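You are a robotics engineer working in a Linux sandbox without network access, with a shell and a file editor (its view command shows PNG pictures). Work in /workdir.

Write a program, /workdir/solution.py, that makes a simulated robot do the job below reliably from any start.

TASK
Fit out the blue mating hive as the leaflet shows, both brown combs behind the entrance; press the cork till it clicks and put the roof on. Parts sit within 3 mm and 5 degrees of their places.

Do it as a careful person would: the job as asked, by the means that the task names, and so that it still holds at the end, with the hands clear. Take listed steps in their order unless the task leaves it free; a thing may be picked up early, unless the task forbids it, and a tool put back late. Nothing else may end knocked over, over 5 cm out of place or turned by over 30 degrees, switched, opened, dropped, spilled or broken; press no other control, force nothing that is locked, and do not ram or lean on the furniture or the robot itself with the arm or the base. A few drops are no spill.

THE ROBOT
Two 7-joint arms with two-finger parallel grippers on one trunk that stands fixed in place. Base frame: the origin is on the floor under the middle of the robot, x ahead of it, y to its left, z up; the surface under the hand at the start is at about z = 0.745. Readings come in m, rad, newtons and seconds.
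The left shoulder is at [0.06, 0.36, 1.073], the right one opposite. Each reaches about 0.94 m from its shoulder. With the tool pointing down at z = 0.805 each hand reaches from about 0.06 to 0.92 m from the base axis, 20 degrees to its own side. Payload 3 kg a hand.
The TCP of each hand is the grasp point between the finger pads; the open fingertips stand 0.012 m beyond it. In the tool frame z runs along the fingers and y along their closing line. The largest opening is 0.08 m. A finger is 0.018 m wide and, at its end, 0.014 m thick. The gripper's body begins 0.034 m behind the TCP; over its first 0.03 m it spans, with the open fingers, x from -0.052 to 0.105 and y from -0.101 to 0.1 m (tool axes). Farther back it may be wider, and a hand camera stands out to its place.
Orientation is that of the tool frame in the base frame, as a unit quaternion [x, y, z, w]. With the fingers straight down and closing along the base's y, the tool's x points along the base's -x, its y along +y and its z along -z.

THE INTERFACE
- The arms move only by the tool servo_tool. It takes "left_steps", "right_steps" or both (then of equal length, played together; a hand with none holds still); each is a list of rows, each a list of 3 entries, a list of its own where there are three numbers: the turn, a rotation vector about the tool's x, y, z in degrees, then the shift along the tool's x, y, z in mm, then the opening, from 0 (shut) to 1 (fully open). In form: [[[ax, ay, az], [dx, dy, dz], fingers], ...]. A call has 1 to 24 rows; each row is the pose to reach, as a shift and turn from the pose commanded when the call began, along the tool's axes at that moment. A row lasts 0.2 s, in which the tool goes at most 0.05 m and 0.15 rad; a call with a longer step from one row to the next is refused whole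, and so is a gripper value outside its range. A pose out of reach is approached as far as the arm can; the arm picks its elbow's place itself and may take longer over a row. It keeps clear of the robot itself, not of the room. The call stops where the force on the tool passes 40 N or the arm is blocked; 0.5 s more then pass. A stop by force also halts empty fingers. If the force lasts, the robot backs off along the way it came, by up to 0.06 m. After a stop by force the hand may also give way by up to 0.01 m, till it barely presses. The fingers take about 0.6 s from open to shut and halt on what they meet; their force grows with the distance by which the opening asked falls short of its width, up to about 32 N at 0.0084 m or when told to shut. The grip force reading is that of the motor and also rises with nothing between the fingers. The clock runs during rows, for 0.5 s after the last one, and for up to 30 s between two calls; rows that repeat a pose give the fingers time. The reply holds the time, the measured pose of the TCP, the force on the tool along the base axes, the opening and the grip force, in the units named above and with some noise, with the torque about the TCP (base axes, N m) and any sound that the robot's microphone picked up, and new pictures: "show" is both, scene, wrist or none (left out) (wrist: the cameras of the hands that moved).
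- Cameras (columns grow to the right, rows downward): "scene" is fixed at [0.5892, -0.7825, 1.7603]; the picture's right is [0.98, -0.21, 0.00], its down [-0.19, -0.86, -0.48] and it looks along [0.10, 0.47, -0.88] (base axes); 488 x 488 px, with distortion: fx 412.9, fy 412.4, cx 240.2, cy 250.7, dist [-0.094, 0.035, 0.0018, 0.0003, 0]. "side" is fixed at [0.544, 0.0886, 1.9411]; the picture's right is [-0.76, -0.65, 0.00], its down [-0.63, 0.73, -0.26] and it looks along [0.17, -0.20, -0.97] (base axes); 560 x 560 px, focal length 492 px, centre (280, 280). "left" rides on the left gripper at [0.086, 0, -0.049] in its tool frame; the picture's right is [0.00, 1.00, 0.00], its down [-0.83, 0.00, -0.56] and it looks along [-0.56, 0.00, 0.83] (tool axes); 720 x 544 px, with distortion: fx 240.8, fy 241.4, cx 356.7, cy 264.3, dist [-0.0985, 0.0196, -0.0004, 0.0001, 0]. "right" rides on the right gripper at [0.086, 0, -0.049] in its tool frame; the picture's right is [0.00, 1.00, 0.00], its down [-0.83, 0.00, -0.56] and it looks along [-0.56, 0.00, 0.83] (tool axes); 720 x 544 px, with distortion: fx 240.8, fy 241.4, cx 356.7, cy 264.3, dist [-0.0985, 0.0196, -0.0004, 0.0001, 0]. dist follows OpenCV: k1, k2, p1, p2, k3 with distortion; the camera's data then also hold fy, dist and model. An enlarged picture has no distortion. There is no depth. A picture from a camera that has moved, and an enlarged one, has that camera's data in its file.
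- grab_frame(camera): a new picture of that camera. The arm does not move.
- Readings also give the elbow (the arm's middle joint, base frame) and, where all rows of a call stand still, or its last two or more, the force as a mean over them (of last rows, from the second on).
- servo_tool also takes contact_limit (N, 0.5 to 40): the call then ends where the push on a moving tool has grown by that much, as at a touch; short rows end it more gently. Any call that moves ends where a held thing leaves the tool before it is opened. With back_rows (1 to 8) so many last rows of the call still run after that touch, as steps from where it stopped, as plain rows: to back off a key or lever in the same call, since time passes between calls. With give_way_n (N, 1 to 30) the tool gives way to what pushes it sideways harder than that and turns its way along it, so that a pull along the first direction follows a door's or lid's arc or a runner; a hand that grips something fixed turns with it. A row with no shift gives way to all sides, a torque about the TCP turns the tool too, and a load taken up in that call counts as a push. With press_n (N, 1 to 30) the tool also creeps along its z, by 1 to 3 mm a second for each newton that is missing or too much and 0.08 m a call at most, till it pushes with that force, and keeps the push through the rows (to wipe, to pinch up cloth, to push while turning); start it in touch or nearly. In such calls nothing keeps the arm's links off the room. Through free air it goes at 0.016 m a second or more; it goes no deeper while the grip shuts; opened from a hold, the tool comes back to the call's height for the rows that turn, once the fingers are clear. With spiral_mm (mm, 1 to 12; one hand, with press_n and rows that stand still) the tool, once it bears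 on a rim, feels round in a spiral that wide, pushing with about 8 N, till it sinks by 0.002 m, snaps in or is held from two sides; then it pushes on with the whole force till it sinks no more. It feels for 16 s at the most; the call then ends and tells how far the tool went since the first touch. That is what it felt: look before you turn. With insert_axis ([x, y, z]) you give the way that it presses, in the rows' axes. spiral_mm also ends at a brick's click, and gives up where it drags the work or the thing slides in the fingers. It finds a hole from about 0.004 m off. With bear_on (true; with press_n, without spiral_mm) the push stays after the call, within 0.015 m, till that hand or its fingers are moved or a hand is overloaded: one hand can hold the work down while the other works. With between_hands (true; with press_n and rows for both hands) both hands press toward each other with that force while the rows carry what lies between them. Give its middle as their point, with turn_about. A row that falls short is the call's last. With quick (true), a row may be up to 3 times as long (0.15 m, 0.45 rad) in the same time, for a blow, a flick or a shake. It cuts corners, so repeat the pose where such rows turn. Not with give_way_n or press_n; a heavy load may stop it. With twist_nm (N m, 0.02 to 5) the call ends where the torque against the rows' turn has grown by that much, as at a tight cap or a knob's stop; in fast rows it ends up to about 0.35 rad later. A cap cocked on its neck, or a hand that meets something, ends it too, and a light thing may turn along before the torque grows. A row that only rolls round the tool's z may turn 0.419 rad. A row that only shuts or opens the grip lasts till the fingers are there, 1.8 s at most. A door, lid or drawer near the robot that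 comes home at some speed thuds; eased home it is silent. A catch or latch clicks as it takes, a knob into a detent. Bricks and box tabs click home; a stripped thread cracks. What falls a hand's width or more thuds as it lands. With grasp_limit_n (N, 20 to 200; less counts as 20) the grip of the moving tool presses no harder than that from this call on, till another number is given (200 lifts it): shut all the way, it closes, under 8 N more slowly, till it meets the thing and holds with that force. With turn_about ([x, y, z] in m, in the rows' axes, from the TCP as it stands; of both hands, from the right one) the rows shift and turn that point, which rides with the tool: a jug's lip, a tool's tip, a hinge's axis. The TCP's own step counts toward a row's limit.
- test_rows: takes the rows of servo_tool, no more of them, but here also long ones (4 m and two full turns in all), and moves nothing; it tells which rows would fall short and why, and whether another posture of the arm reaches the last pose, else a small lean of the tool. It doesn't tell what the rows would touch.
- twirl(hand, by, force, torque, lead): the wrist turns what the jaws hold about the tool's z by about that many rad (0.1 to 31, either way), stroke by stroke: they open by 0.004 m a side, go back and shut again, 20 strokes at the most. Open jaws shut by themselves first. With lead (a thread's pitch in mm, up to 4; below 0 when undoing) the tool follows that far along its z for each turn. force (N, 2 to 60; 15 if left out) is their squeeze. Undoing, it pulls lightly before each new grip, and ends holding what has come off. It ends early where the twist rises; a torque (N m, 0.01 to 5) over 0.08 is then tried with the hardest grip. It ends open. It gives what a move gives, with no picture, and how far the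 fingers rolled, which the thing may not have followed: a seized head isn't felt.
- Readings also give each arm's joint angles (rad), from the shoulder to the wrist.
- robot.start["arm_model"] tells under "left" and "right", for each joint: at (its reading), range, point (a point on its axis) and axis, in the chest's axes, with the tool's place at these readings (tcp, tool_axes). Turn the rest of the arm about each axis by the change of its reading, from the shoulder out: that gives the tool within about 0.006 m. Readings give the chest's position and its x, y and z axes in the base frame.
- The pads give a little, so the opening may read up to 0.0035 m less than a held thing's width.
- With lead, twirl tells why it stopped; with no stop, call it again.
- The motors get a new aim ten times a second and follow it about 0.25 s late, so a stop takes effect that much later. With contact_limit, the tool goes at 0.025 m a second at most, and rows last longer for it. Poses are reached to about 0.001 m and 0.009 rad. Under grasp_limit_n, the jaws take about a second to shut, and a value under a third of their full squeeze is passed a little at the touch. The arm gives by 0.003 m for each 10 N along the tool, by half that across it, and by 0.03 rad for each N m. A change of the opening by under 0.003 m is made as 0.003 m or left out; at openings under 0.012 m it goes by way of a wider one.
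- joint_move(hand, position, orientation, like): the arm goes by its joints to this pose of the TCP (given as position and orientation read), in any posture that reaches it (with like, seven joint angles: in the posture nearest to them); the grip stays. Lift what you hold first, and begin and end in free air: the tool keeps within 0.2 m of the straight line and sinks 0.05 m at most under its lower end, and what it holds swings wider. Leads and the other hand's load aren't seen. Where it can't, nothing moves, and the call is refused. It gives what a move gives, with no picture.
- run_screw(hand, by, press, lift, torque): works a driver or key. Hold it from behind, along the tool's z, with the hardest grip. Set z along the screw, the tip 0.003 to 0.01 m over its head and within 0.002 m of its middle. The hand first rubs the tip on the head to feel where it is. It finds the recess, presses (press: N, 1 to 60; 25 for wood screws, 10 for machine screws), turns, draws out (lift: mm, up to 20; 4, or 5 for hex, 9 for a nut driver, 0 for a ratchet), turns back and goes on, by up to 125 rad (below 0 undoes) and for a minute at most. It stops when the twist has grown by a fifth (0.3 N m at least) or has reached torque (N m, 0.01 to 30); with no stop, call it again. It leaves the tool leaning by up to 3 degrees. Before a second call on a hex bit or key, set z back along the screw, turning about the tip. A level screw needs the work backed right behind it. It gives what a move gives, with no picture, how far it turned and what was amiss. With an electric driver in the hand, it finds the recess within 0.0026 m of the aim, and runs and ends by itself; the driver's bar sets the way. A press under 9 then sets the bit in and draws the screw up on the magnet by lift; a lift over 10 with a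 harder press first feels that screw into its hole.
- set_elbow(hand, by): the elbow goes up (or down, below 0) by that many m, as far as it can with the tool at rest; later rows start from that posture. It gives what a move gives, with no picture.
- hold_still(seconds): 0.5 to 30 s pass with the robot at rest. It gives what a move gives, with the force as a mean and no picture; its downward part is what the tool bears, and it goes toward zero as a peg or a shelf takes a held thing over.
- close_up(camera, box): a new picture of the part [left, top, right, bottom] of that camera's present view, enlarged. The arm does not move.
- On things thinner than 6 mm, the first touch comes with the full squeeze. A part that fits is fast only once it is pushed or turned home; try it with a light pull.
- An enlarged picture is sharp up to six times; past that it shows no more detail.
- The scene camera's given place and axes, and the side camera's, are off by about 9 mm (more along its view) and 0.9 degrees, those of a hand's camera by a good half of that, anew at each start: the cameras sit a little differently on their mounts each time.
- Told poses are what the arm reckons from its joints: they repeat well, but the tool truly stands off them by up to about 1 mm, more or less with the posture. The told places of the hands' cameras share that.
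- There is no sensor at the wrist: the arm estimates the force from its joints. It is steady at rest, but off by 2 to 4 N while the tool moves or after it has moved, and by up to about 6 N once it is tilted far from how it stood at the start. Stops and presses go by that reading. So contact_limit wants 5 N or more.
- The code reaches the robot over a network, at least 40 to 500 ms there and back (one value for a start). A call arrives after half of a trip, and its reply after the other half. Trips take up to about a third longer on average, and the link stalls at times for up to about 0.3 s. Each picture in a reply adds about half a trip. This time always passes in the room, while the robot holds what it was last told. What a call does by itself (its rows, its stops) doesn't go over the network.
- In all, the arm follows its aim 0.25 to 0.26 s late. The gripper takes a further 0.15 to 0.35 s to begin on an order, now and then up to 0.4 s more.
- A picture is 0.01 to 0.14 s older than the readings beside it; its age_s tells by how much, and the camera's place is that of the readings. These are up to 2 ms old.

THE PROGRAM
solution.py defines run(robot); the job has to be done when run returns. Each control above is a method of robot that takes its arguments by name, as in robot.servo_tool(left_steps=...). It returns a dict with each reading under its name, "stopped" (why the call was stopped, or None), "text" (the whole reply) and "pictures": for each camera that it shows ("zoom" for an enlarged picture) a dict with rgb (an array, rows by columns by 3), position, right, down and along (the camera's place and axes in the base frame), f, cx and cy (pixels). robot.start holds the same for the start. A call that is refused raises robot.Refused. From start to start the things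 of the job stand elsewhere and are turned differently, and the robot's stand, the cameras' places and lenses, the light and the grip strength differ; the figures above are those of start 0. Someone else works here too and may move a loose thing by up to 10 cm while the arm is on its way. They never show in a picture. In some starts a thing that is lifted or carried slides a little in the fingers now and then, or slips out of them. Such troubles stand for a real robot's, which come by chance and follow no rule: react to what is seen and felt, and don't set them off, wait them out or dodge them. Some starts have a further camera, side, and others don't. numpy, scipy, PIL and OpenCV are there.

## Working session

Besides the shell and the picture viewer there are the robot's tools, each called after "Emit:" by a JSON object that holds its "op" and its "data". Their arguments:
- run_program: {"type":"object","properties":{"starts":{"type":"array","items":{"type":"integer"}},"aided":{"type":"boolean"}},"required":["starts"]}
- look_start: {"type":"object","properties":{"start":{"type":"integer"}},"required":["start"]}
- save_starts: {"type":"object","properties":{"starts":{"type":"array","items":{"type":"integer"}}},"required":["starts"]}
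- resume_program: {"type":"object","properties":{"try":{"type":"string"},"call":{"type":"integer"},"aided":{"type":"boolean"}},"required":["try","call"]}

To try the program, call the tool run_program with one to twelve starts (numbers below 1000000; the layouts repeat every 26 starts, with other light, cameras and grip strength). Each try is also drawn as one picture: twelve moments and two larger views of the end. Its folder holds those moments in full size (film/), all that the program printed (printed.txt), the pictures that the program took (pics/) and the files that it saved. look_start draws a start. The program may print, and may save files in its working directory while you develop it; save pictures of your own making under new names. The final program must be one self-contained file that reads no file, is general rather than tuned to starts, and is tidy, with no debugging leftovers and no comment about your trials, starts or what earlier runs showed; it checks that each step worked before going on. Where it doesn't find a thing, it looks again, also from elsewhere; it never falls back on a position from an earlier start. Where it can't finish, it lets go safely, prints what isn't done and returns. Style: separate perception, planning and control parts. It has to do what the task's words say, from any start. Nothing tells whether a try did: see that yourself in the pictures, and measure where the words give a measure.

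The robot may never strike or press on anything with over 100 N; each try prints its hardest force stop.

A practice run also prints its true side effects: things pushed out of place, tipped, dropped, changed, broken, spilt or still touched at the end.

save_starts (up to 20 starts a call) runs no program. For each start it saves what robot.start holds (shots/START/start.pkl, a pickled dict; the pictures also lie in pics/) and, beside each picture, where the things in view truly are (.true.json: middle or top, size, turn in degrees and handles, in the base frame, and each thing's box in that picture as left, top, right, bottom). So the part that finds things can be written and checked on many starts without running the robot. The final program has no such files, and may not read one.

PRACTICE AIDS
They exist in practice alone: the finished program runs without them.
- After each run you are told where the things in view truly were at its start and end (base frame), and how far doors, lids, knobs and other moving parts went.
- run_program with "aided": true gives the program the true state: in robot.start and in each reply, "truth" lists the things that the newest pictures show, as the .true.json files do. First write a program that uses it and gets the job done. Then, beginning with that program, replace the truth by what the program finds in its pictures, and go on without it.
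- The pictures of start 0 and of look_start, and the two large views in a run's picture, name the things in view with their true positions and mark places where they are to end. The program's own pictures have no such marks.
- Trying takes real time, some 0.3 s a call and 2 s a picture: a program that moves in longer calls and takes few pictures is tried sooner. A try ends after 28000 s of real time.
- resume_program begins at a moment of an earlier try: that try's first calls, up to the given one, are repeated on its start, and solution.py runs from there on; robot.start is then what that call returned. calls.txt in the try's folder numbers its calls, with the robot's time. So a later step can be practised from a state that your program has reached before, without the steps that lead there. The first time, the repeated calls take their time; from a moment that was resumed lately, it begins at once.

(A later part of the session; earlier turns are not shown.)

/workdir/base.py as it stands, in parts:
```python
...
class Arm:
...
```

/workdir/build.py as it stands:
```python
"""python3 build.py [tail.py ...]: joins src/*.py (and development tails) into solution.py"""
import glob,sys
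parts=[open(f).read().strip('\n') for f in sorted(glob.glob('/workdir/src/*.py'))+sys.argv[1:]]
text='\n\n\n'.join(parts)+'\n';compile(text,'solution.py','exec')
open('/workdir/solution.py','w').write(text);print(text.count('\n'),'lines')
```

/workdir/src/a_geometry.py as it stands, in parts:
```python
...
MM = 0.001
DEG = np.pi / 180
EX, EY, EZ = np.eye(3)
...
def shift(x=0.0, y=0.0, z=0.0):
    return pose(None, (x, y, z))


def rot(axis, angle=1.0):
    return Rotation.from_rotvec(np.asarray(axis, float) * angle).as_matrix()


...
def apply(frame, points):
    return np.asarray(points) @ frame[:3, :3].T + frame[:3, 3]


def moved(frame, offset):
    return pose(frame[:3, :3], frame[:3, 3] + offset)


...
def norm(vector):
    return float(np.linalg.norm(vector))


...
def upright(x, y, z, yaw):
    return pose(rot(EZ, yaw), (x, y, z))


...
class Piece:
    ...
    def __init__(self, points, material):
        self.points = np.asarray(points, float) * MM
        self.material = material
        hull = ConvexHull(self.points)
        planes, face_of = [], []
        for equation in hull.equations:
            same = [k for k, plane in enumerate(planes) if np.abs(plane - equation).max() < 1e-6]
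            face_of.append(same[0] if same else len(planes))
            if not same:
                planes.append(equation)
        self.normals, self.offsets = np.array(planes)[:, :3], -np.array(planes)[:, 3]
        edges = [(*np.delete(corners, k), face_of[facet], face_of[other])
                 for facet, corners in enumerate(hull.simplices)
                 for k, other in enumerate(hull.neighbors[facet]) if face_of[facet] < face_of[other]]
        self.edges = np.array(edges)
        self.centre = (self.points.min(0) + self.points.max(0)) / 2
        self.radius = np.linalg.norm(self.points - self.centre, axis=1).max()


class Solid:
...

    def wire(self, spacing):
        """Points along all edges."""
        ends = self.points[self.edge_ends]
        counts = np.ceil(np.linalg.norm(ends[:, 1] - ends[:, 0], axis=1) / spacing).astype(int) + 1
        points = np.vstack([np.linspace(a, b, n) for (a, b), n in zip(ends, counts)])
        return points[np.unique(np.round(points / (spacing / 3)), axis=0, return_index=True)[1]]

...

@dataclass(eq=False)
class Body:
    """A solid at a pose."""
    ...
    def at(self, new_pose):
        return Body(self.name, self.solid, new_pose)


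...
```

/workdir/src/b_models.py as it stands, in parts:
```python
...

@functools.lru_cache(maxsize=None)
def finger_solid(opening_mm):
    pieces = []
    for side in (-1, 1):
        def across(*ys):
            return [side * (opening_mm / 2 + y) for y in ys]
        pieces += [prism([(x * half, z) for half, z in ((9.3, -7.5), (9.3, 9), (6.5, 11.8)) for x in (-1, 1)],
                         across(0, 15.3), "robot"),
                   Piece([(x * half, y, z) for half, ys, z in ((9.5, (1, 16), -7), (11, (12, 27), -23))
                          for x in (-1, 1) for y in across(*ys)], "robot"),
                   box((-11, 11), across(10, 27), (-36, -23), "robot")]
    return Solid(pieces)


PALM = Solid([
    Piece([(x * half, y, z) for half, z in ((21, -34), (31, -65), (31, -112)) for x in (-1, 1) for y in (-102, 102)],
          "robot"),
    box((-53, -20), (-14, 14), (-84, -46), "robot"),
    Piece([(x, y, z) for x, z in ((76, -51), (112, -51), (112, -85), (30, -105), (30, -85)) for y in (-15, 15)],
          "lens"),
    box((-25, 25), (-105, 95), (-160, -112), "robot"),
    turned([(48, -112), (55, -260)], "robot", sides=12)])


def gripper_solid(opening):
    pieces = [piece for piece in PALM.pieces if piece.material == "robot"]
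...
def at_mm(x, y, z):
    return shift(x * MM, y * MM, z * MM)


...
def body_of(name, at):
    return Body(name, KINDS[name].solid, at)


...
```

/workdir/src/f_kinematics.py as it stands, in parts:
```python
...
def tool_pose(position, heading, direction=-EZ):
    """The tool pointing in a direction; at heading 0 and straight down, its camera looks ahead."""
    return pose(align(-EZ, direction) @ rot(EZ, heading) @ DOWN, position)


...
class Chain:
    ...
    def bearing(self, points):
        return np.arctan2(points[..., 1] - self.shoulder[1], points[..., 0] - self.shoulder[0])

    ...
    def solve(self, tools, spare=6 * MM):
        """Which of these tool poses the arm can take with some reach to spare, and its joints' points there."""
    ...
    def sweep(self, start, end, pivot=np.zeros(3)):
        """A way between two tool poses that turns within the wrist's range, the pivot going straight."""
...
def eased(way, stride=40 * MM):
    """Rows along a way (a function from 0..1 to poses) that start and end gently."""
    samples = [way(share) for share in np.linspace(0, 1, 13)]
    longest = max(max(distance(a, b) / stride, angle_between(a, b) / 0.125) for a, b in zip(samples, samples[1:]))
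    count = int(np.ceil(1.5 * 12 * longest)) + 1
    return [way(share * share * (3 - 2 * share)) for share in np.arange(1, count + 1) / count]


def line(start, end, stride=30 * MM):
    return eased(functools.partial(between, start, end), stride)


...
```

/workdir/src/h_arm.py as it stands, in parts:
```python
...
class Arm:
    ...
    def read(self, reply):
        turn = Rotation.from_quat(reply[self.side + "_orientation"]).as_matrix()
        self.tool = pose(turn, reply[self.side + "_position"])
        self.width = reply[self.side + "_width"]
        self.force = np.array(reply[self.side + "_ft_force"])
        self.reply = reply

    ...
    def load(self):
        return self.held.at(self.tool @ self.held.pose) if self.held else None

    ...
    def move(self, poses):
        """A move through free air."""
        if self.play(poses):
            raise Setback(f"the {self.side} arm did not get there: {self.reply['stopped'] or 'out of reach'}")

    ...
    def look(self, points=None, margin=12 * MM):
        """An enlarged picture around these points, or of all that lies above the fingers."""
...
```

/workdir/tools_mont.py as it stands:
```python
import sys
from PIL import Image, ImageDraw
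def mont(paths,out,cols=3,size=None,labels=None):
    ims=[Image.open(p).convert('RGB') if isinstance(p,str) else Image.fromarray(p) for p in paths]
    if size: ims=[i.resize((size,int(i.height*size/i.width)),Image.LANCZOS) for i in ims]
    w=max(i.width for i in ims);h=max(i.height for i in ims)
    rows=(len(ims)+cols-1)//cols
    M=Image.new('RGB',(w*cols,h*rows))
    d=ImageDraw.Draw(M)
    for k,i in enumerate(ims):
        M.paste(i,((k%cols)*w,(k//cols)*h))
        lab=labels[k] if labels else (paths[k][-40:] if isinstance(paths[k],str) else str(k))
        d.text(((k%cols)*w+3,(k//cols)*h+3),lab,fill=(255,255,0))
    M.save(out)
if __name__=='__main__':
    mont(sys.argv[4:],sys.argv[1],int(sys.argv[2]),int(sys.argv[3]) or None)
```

```bash
cd /workdir && python3 - <<'E'
s=open('src/a_geometry.py').read()
old=s[s.index("    def wire(self, spacing):"):s.index("@dataclass(eq=False)\nclass Body")]
new='''    @functools.lru_cache(maxsize=None)
    def skin(self, spacing):
        """Points all over the surface."""
        points = []
        for piece in self.pieces:
            for corners in piece.points[piece.triangles]:
                count = int(np.linalg.norm(corners - np.roll(corners, 1, 0), axis=1).max() / spacing * 1.5) + 1
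                first, second = np.triu_indices(count + 1)
                points.append(np.column_stack([first, second - first, count - second]) @ corners / count)
        points = np.vstack(points)
        outermost = np.argsort(-np.linalg.norm(points - self.centre, axis=1))
        cells = np.round(points[outermost] / spacing)
        return points[outermost[np.unique(cells, axis=0, return_index=True)[1]]]

    def gaps(self, points, reach):
        """How far each point (in the solid's frame) stands off it, up to reach."""
        flat = points.reshape(-1, 3)
        result = np.full(len(flat), reach)
        near = np.flatnonzero(np.all((flat > self.low - reach) & (flat < self.high + reach), axis=1))
        for piece in self.pieces if len(near) else ():
            result[near] = np.minimum(result[near], (flat[near] @ piece.normals.T - piece.offsets).max(1))
        return result.reshape(points.shape[:-1])


'''
s=s.replace(old,new).replace("        self.edges = np.array(edges)\n","        self.edges, self.triangles = np.array(edges), hull.simplices\n")
s=s.replace('''def moved(frame''','''def apply_all(frames, points):
    return points @ frames[:, :3, :3].transpose(0, 2, 1) + frames[:, None, :3, 3]


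def moved(frame''')
open('src/a_geometry.py','w').write(s)
E
cat > src/g1_room.py <<'E'
# ======================================================================================
# Planning, part 2: room to move and places to look from
# ======================================================================================

CLEAR_LEVEL = TABLE + 0.125     # nothing on the table is taller


class Relief:
    """The height of what stands on the table, on a millimetre grid."""
    CORNER, SIZE = np.array([0.3, -1.0]), np.array([900, 1800])

    def __init__(self, bodies, floor=TABLE):
        self.maps = {0: np.full(self.SIZE, floor, np.float32)}
        for body in bodies:
            for piece in body.solid.pieces:
                self.add(piece, body.pose)

    def cells(self, points):
        return np.clip(np.rint((points[..., :2] - self.CORNER) / MM).astype(int), 0, self.SIZE - 1)

    def add(self, piece, at):
        cells = self.cells(apply(at, piece.points))
        window = tuple(slice(low, high + 1) for low, high in zip(cells.min(0), cells.max(0)))
        grid = np.stack(np.mgrid[window], axis=-1) * MM + self.CORNER
        normals = piece.normals @ at[:3, :3].T
        under = normals[:, 2] < -1e-6
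        levels = ((piece.offsets + normals @ at[:3, 3] - grid @ normals[:, :2].T)
                  / np.where(under, normals[:, 2], np.maximum(normals[:, 2], 1e-6)))
        top, bottom = levels[..., ~under].min(2), levels[..., under].max(2)
        self.maps[0][window] = np.maximum(self.maps[0][window], np.where(top >= bottom, top, 0))

    def under(self, points, margin_mm=0):
        """The greatest height within a margin of each point."""
        if margin_mm not in self.maps:
            shape = cv2.MORPH_ELLIPSE if margin_mm < 10 else cv2.MORPH_RECT
            self.maps[margin_mm] = cv2.dilate(self.maps[0], cv2.getStructuringElement(shape, (2 * margin_mm + 1,) * 2))
        cells = self.cells(points)
        return self.maps[margin_mm][cells[..., 0], cells[..., 1]]

    def rise(self, frames, points, margin_mm):
        """How far each frame has to go up for its points to be clear."""
        placed = apply_all(frames, points)
        return (self.under(placed, margin_mm) - placed[..., 2]).max(1)

    def gripper_rise(self, tools, opening):
        fingers = finger_solid(round(opening / MM)).skin(2.5 * MM)
        return np.maximum(self.rise(tools, fingers, 2) + 1 * MM, self.rise(tools, PALM.skin(10 * MM), 8) + 4 * MM)


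def safe_level(arm, way, relief):
    """The height that the TCP has to keep on this way for the gripper and its load to pass over everything."""
    points = [PALM.skin(15 * MM), finger_solid(round(max(arm.width, arm.opening) / MM)).skin(10 * MM)]
    if arm.held:
        points.append(apply(arm.held.pose, arm.held.solid.skin(10 * MM)))
    tools = np.array([way(share) for share in np.linspace(0, 1, 40)])
    return float((tools[:, 2, 3] + relief.rise(tools, np.vstack(points), 12)).max()) + 15 * MM


def at_least(tool, level):
    return moved(tool, EZ * max(level - tool[2, 3], 0))


def viewpoint(arm, target, heading, height):
    """A tool pose in reach from which the camera sees the target, as nearly as may be from that side and height."""
    tools, costs = [], []
    for turn, ahead, aside, scale in itertools.product(np.arange(-180, 180, 20) * DEG, (0.4, 0.15, 0.7),
                                                       (0, -0.45, 0.45), (1, 1.4, 1.9)):
        eye = target + rot(EZ, heading + turn) @ np.array([-ahead, aside, 1]) * height * scale
        tool = tool_pose(eye, heading + turn) @ shift(*-CAMERA_ON_TOOL[:3, 3])
        tools.append(at_least(tool, CLEAR_LEVEL + 30 * MM))
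        costs.append(abs(turn) * 1.5 + abs(ahead - 0.4) * 2 + abs(aside) * 1.5 + (scale - 1) * 2)
    tools = np.array(tools)
    costs = np.where(arm.chain.solve(tools)[0] & (tools[:, 0, 3] > 0.4), costs, np.inf)
    return tools[costs.argmin()] if np.isfinite(costs.min()) else None


def parking_pose(arm):
    return tool_pose(arm.chain.shoulder + (0.33, np.copysign(0.2, arm.chain.shoulder[1]), 0), 0)
E
cat > t_survey.py <<'E'
import pickle
def run(robot):
    arms={s:Arm(robot,s) for s in('left','right')};relief=Relief([],CLEAR_LEVEL);log=[]
    def travel(arm,goal):
        lv=safe_level(arm,arm.chain.sweep(arm.aim,goal),relief);a,b=at_least(arm.aim,lv),at_least(goal,lv)
        arm.move(line(arm.aim,a)+eased(arm.chain.sweep(a,b))+line(b,goal))
    def snap(arm,tag,pts=None):
        v=arm.look(pts);log.append(dict(side=arm.side,tag=tag,rgb=v.rgb,position=v.told[:3,3],right=v.told[:3,0],down=v.told[:3,1],along=v.told[:3,2],f=v.focal,cx=v.centre[0],cy=v.centre[1]))
    t=[t for t in robot.start['truth'] if t['name']=='mating hive body'][0]
    hive=body_of('hive',upright(*t['centre'][:2],TABLE,t['yaw']*DEG)@at_mm(0,12.5,0))
    for side,other,ys in(('right','left',(-0.55,-0.3)),('left','right',(0.28,0.03))):
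        arm=arms[side];travel(arms[other],parking_pose(arms[other]))
        for y in ys:
            travel(arm,viewpoint(arm,np.array([0.78,y,TABLE]),0,0.36));snap(arm,'wide')
        for h in(-65,0,65):
            b=arm.chain.bearing(hive.middle)
            travel(arm,viewpoint(arm,hive.middle,b+h*DEG,0.22));snap(arm,'hive',hive.corners)
    pickle.dump(log,open('log.pkl','wb'))
E
python3 build.py t_survey.py
```

```text
1001 lines
```

Emit:
{"op": "run_program", "data": {"starts": [0,1,2,3,4,5], "aided": true}}

```text
start 0: the program ran to its end; ended at 57 s after 24 calls; force stops 0; side effects: none; picture: runs/008_start0/film.png
truly, at the start (base frame, m): mating hive body middle [0.718, -0.041, 0.795], turned 115.0 degrees; yellow foundation frame middle [0.807, -0.416, 0.804], turned -87.0 degrees; brown comb frame middle [0.815, -0.545, 0.804], turned -87.0 degrees; brown comb frame middle [0.805, -0.373, 0.804], turned -87.0 degrees; yellow foundation frame middle [0.81, -0.459, 0.804], turned -87.0 degrees; yellow foundation frame middle [0.812, -0.502, 0.804], turned -87.0 degrees; queen excluder middle [0.802, -0.32, 0.799], turned -87.0 degrees; hive feeder middle [0.663, -0.651, 0.77], turned 127.0 degrees; bee fondant middle [0.668, -0.441, 0.79], turned -93.0 degrees; entrance gate middle [0.594, -0.309, 0.751], turned -9.0 degrees; inner cover middle [0.72, 0.27, 0.767], turned -90.0 degrees; queen cell holder middle [0.658, -0.39, 0.78], turned -64.0 degrees; hive roof middle [0.87, 0.27, 0.788], turned -90.0 degrees; feed hole cork middle [0.692, -0.332, 0.794], turned -87.0 degrees; frame board middle [0.744, -0.439, 0.79], turned -87.0 degrees; hive roof board middle [0.8, 0.27, 0.751], turned -90.0 degrees
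truly, at the end (base frame, m): mating hive body middle [0.718, -0.041, 0.795], turned 115.0 degrees; yellow foundation frame middle [0.807, -0.416, 0.804], turned -87.0 degrees; brown comb frame middle [0.815, -0.545, 0.804], turned -87.0 degrees; brown comb frame middle [0.805, -0.373, 0.804], turned -87.0 degrees; yellow foundation frame middle [0.81, -0.459, 0.804], turned -87.0 degrees; yellow foundation frame middle [0.812, -0.502, 0.804], turned -87.0 degrees; queen excluder middle [0.802, -0.32, 0.799], turned -87.0 degrees; hive feeder middle [0.663, -0.651, 0.77], turned 127.0 degrees; bee fondant middle [0.668, -0.441, 0.79], turned -93.0 degrees; entrance gate middle [0.594, -0.309, 0.751], turned -9.0 degrees; inner cover middle [0.72, 0.27, 0.767], turned -90.0 degrees; queen cell holder middle [0.658, -0.39, 0.78], turned -64.0 degrees; hive roof middle [0.87, 0.27, 0.788], turned -90.0 degrees; feed hole cork middle [0.692, -0.332, 0.794], turned -87.0 degrees; hive roof board middle [0.8, 0.27, 0.751], turned -90.0 degrees; frame board middle [0.744, -0.439, 0.79], turned -87.0 degrees

start 1: the program ran to its end; ended at 56 s after 23 calls; force stops 0; side effects: none; picture: runs/008_start1/film.png
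truly, at the start (base frame, m): mating hive body middle [0.699, -0.235, 0.795], turned -14.0 degrees; yellow foundation frame middle [0.795, -0.526, 0.804], turned -90.0 degrees; brown comb frame middle [0.795, -0.655, 0.804], turned -90.0 degrees; brown comb frame middle [0.795, -0.483, 0.804], turned -90.0 degrees; yellow foundation frame middle [0.795, -0.569, 0.804], turned -90.0 degrees; yellow foundation frame middle [0.795, -0.612, 0.804], turned -90.0 degrees; queen excluder middle [0.795, -0.43, 0.799], turned -90.0 degrees; hive feeder middle [0.625, -0.663, 0.799], turned 76.0 degrees; bee fondant middle [0.658, -0.565, 0.79], turned -90.0 degrees; entrance gate middle [0.613, -0.462, 0.782], turned -90.0 degrees; inner cover middle [0.666, 0.03, 0.767], turned 105.0 degrees; queen cell holder middle [0.638, -0.518, 0.766], turned -45.0 degrees; hive roof middle [0.861, 0.108, 0.788], turned -43.0 degrees; feed hole cork middle [0.685, -0.435, 0.794], turned -90.0 degrees
truly, at the end (base frame, m): mating hive body middle [0.699, -0.235, 0.795], turned -14.0 degrees; yellow foundation frame middle [0.795, -0.526, 0.804], turned -90.0 degrees; brown comb frame middle [0.795, -0.655, 0.804], turned -90.0 degrees; brown comb frame middle [0.795, -0.483, 0.804], turned -90.0 degrees; yellow foundation frame middle [0.795, -0.569, 0.804], turned -90.0 degrees; yellow foundation frame middle [0.795, -0.612, 0.804], turned -90.0 degrees; queen excluder middle [0.795, -0.43, 0.799], turned -90.0 degrees; hive feeder middle [0.625, -0.663, 0.799], turned 76.0 degrees; bee fondant middle [0.658, -0.565, 0.79], turned -90.0 degrees; entrance gate middle [0.613, -0.462, 0.782], turned -90.0 degrees; inner cover middle [0.666, 0.03, 0.767], turned 105.0 degrees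; queen cell holder middle [0.638, -0.518, 0.766], turned -45.0 degrees; hive roof middle [0.861, 0.108, 0.788], turned -43.0 degrees; feed hole cork middle [0.685, -0.435, 0.794], turned -90.0 degrees; hive roof board middle [0.773, 0.157, 0.751], turned -73.0 degrees; frame board middle [0.73, -0.545, 0.79], turned -90.0 degrees

start 2: the program ran to its end; ended at 53 s after 23 calls; force stops 0; side effects: none; picture: runs/008_start2/film.png
truly, at the start (base frame, m): mating hive body middle [0.726, -0.172, 0.795], turned -107.0 degrees; yellow foundation frame middle [0.791, -0.513, 0.804], turned -91.0 degrees; brown comb frame middle [0.789, -0.642, 0.804], turned -91.0 degrees; brown comb frame middle [0.792, -0.47, 0.804], turned -91.0 degrees; yellow foundation frame middle [0.791, -0.556, 0.804], turned -91.0 degrees; yellow foundation frame middle [0.79, -0.599, 0.804], turned -91.0 degrees; queen excluder middle [0.793, -0.417, 0.799], turned -91.0 degrees; hive feeder middle [0.652, -0.63, 0.799], turned -91.0 degrees; bee fondant middle [0.654, -0.55, 0.79], turned -91.0 degrees; entrance gate middle [0.56, -0.396, 0.758], turned -7.0 degrees; inner cover middle [0.696, 0.098, 0.767], turned 98.0 degrees; queen cell holder middle [0.706, -0.499, 0.784], turned 143.0 degrees; hive roof middle [0.921, 0.078, 0.786], turned 90.0 degrees; feed hole cork middle [0.683, -0.42, 0.794], turned -91.0 degrees; frame board middle [0.726, -0.531, 0.79], turned -91.0 degrees
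truly, at the end (base frame, m): mating hive body middle [0.726, -0.172, 0.795], turned -107.0 degrees; yellow foundation frame middle [0.791, -0.513, 0.804], turned -91.0 degrees; brown comb frame middle [0.789, -0.642, 0.804], turned -91.0 degrees; brown comb frame middle [0.792, -0.47, 0.804], turned -91.0 degrees; yellow foundation frame middle [0.791, -0.556, 0.804], turned -91.0 degrees; yellow foundation frame middle [0.79, -0.599, 0.804], turned -91.0 degrees; queen excluder middle [0.793, -0.417, 0.799], turned -91.0 degrees; hive feeder middle [0.652, -0.63, 0.799], turned -91.0 degrees; bee fondant middle [0.654, -0.55, 0.79], turned -91.0 degrees; entrance gate middle [0.56, -0.396, 0.758], turned -7.0 degrees; inner cover middle [0.696, 0.098, 0.767], turned 98.0 degrees; queen cell holder middle [0.706, -0.499, 0.784], turned 143.0 degrees; hive roof middle [0.921, 0.078, 0.786], turned 90.0 degrees; feed hole cork middle [0.683, -0.42, 0.794], turned -91.0 degrees; hive roof board middle [0.805, 0.155, 0.751], turned -82.0 degrees

start 3: the program ran to its end; ended at 55 s after 24 calls; force stops 0; side effects: none; picture: runs/008_start3/film.png
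truly, at the start (base frame, m): mating hive body middle [0.732, -0.141, 0.795], turned -47.0 degrees; yellow foundation frame middle [0.8, -0.481, 0.804], turned -91.0 degrees; brown comb frame middle [0.798, -0.61, 0.804], turned -91.0 degrees; brown comb frame middle [0.801, -0.438, 0.804], turned -91.0 degrees; yellow foundation frame middle [0.799, -0.524, 0.804], turned -91.0 degrees; yellow foundation frame middle [0.799, -0.567, 0.804], turned -91.0 degrees; queen excluder middle [0.801, -0.385, 0.799], turned -91.0 degrees; hive feeder middle [0.661, -0.598, 0.799], turned -91.0 degrees; bee fondant middle [0.645, -0.493, 0.79], turned -105.0 degrees; entrance gate middle [0.621, -0.345, 0.757], turned 0.0 degrees; inner cover middle [0.69, 0.178, 0.767], turned 100.0 degrees; queen cell holder middle [0.658, -0.428, 0.78], turned 177.0 degrees; hive roof middle [0.93, 0.184, 0.788], turned 39.0 degrees; feed hole cork middle [0.691, -0.388, 0.794], turned -91.0 degrees; hive roof board middle [0.8, 0.22, 0.751], turned -90.0 degrees
truly, at the end (base frame, m): mating hive body middle [0.732, -0.141, 0.795], turned -47.0 degrees; yellow foundation frame middle [0.8, -0.481, 0.804], turned -91.0 degrees; brown comb frame middle [0.798, -0.61, 0.804], turned -91.0 degrees; brown comb frame middle [0.801, -0.438, 0.804], turned -91.0 degrees; yellow foundation frame middle [0.799, -0.524, 0.804], turned -91.0 degrees; yellow foundation frame middle [0.799, -0.567, 0.804], turned -91.0 degrees; queen excluder middle [0.801, -0.385, 0.799], turned -91.0 degrees; hive feeder middle [0.661, -0.598, 0.799], turned -91.0 degrees; bee fondant middle [0.645, -0.493, 0.79], turned -105.0 degrees; entrance gate middle [0.621, -0.345, 0.757], turned 0.0 degrees; inner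 cover middle [0.69, 0.178, 0.767], turned 100.0 degrees; queen cell holder middle [0.658, -0.428, 0.78], turned 177.0 degrees; hive roof middle [0.93, 0.184, 0.788], turned 39.0 degrees; feed hole cork middle [0.691, -0.388, 0.794], turned -91.0 degrees; hive roof board middle [0.8, 0.22, 0.751], turned -90.0 degrees

start 4: the program ran to its end; ended at 54 s after 23 calls; force stops 0; side effects: none; picture: runs/008_start4/film.png
truly, at the start (base frame, m): mating hive body middle [0.693, -0.219, 0.795], turned 58.0 degrees; yellow foundation frame middle [0.795, -0.526, 0.804], turned -90.0 degrees; brown comb frame middle [0.795, -0.655, 0.804], turned -90.0 degrees; brown comb frame middle [0.795, -0.483, 0.804], turned -90.0 degrees; yellow foundation frame middle [0.795, -0.569, 0.804], turned -90.0 degrees; yellow foundation frame middle [0.795, -0.612, 0.804], turned -90.0 degrees; queen excluder middle [0.795, -0.43, 0.799], turned -90.0 degrees; hive feeder middle [0.658, -0.645, 0.799], turned -90.0 degrees; bee fondant middle [0.642, -0.57, 0.79], turned -59.0 degrees; entrance gate middle [0.611, -0.44, 0.783], turned 67.0 degrees; inner cover middle [0.645, 0.062, 0.767], turned -40.0 degrees; queen cell holder middle [0.685, -0.49, 0.784], turned -90.0 degrees; hive roof middle [0.907, 0.128, 0.786], turned -92.0 degrees; feed hole cork middle [0.685, -0.435, 0.794], turned -90.0 degrees
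truly, at the end (base frame, m): mating hive body middle [0.693, -0.219, 0.795], turned 58.0 degrees; yellow foundation frame middle [0.795, -0.526, 0.804], turned -90.0 degrees; brown comb frame middle [0.795, -0.655, 0.804], turned -90.0 degrees; brown comb frame middle [0.795, -0.483, 0.804], turned -90.0 degrees; yellow foundation frame middle [0.795, -0.569, 0.804], turned -90.0 degrees; yellow foundation frame middle [0.795, -0.612, 0.804], turned -90.0 degrees; queen excluder middle [0.795, -0.43, 0.799], turned -90.0 degrees; hive feeder middle [0.658, -0.645, 0.799], turned -90.0 degrees; bee fondant middle [0.642, -0.57, 0.79], turned -59.0 degrees; entrance gate middle [0.611, -0.44, 0.783], turned 67.0 degrees; inner cover middle [0.645, 0.062, 0.767], turned -40.0 degrees; queen cell holder middle [0.685, -0.49, 0.784], turned -90.0 degrees; hive roof middle [0.907, 0.128, 0.786], turned -92.0 degrees; feed hole cork middle [0.685, -0.435, 0.794], turned -90.0 degrees; hive roof board middle [0.772, 0.133, 0.751], turned -85.0 degrees

start 5: the program ran to its end; ended at 63 s after 24 calls; force stops 0; side effects: none; picture: runs/008_start5/film.png
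truly, at the start (base frame, m): mating hive body middle [0.772, -0.145, 0.795], turned 72.0 degrees; yellow foundation frame middle [0.784, -0.475, 0.804], turned -85.0 degrees; brown comb frame middle [0.797, -0.604, 0.804], turned -85.0 degrees; brown comb frame middle [0.78, -0.433, 0.804], turned -85.0 degrees; yellow foundation frame middle [0.789, -0.518, 0.804], turned -85.0 degrees; yellow foundation frame middle [0.793, -0.561, 0.804], turned -85.0 degrees; queen excluder middle [0.775, -0.38, 0.799], turned -85.0 degrees; hive feeder middle [0.659, -0.607, 0.799], turned -85.0 degrees; bee fondant middle [0.652, -0.527, 0.79], turned -85.0 degrees; entrance gate middle [0.569, -0.45, 0.754], turned 15.0 degrees; inner cover middle [0.64, 0.194, 0.765], turned 92.0 degrees; queen cell holder middle [0.672, -0.45, 0.784], turned -85.0 degrees; hive roof middle [0.898, 0.195, 0.788], turned 1.0 degrees; feed hole cork middle [0.666, -0.395, 0.794], turned -85.0 degrees; frame board middle [0.722, -0.5, 0.79], turned -85.0 degrees; hive roof board middle [0.8, 0.22, 0.751], turned -90.0 degrees
truly, at the end (base frame, m): mating hive body middle [0.772, -0.145, 0.795], turned 72.0 degrees; yellow foundation frame middle [0.784, -0.475, 0.804], turned -85.0 degrees; brown comb frame middle [0.797, -0.604, 0.804], turned -85.0 degrees; brown comb frame middle [0.78, -0.433, 0.804], turned -85.0 degrees; yellow foundation frame middle [0.789, -0.518, 0.804], turned -85.0 degrees; yellow foundation frame middle [0.793, -0.561, 0.804], turned -85.0 degrees; queen excluder middle [0.775, -0.38, 0.799], turned -85.0 degrees; hive feeder middle [0.659, -0.607, 0.799], turned -85.0 degrees; bee fondant middle [0.652, -0.527, 0.79], turned -85.0 degrees; entrance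 gate middle [0.569, -0.45, 0.754], turned 15.0 degrees; inner cover middle [0.64, 0.194, 0.765], turned 92.0 degrees; queen cell holder middle [0.672, -0.45, 0.784], turned -85.0 degrees; hive roof middle [0.898, 0.195, 0.788], turned 1.0 degrees; feed hole cork middle [0.666, -0.395, 0.794], turned -85.0 degrees; hive roof board middle [0.8, 0.22, 0.751], turned -90.0 degrees
```

```bash
cd /workdir && python3 - <<'E'
from dev import *
ims=[]
for s in(1,3,5):
    log=pickle.load(open(f'runs/008_start{s}/log.pkl','rb'));ims+=[log[i]['rgb'] for i in(0,1,5,6)]
print([(l['rgb'].shape,round(l['f'])) for l in log])
mont(ims,'v/m.png',4,400)
E
```

```text
[((546, 720, 3), 312), ((546, 720, 3), 312), ((546, 720, 3), 385), ((546, 720, 3), 365), ((546, 720, 3), 355), ((546, 720, 3), 312), ((546, 720, 3), 312), ((546, 720, 3), 349), ((546, 720, 3), 817), ((546, 720, 3), 338)]
```

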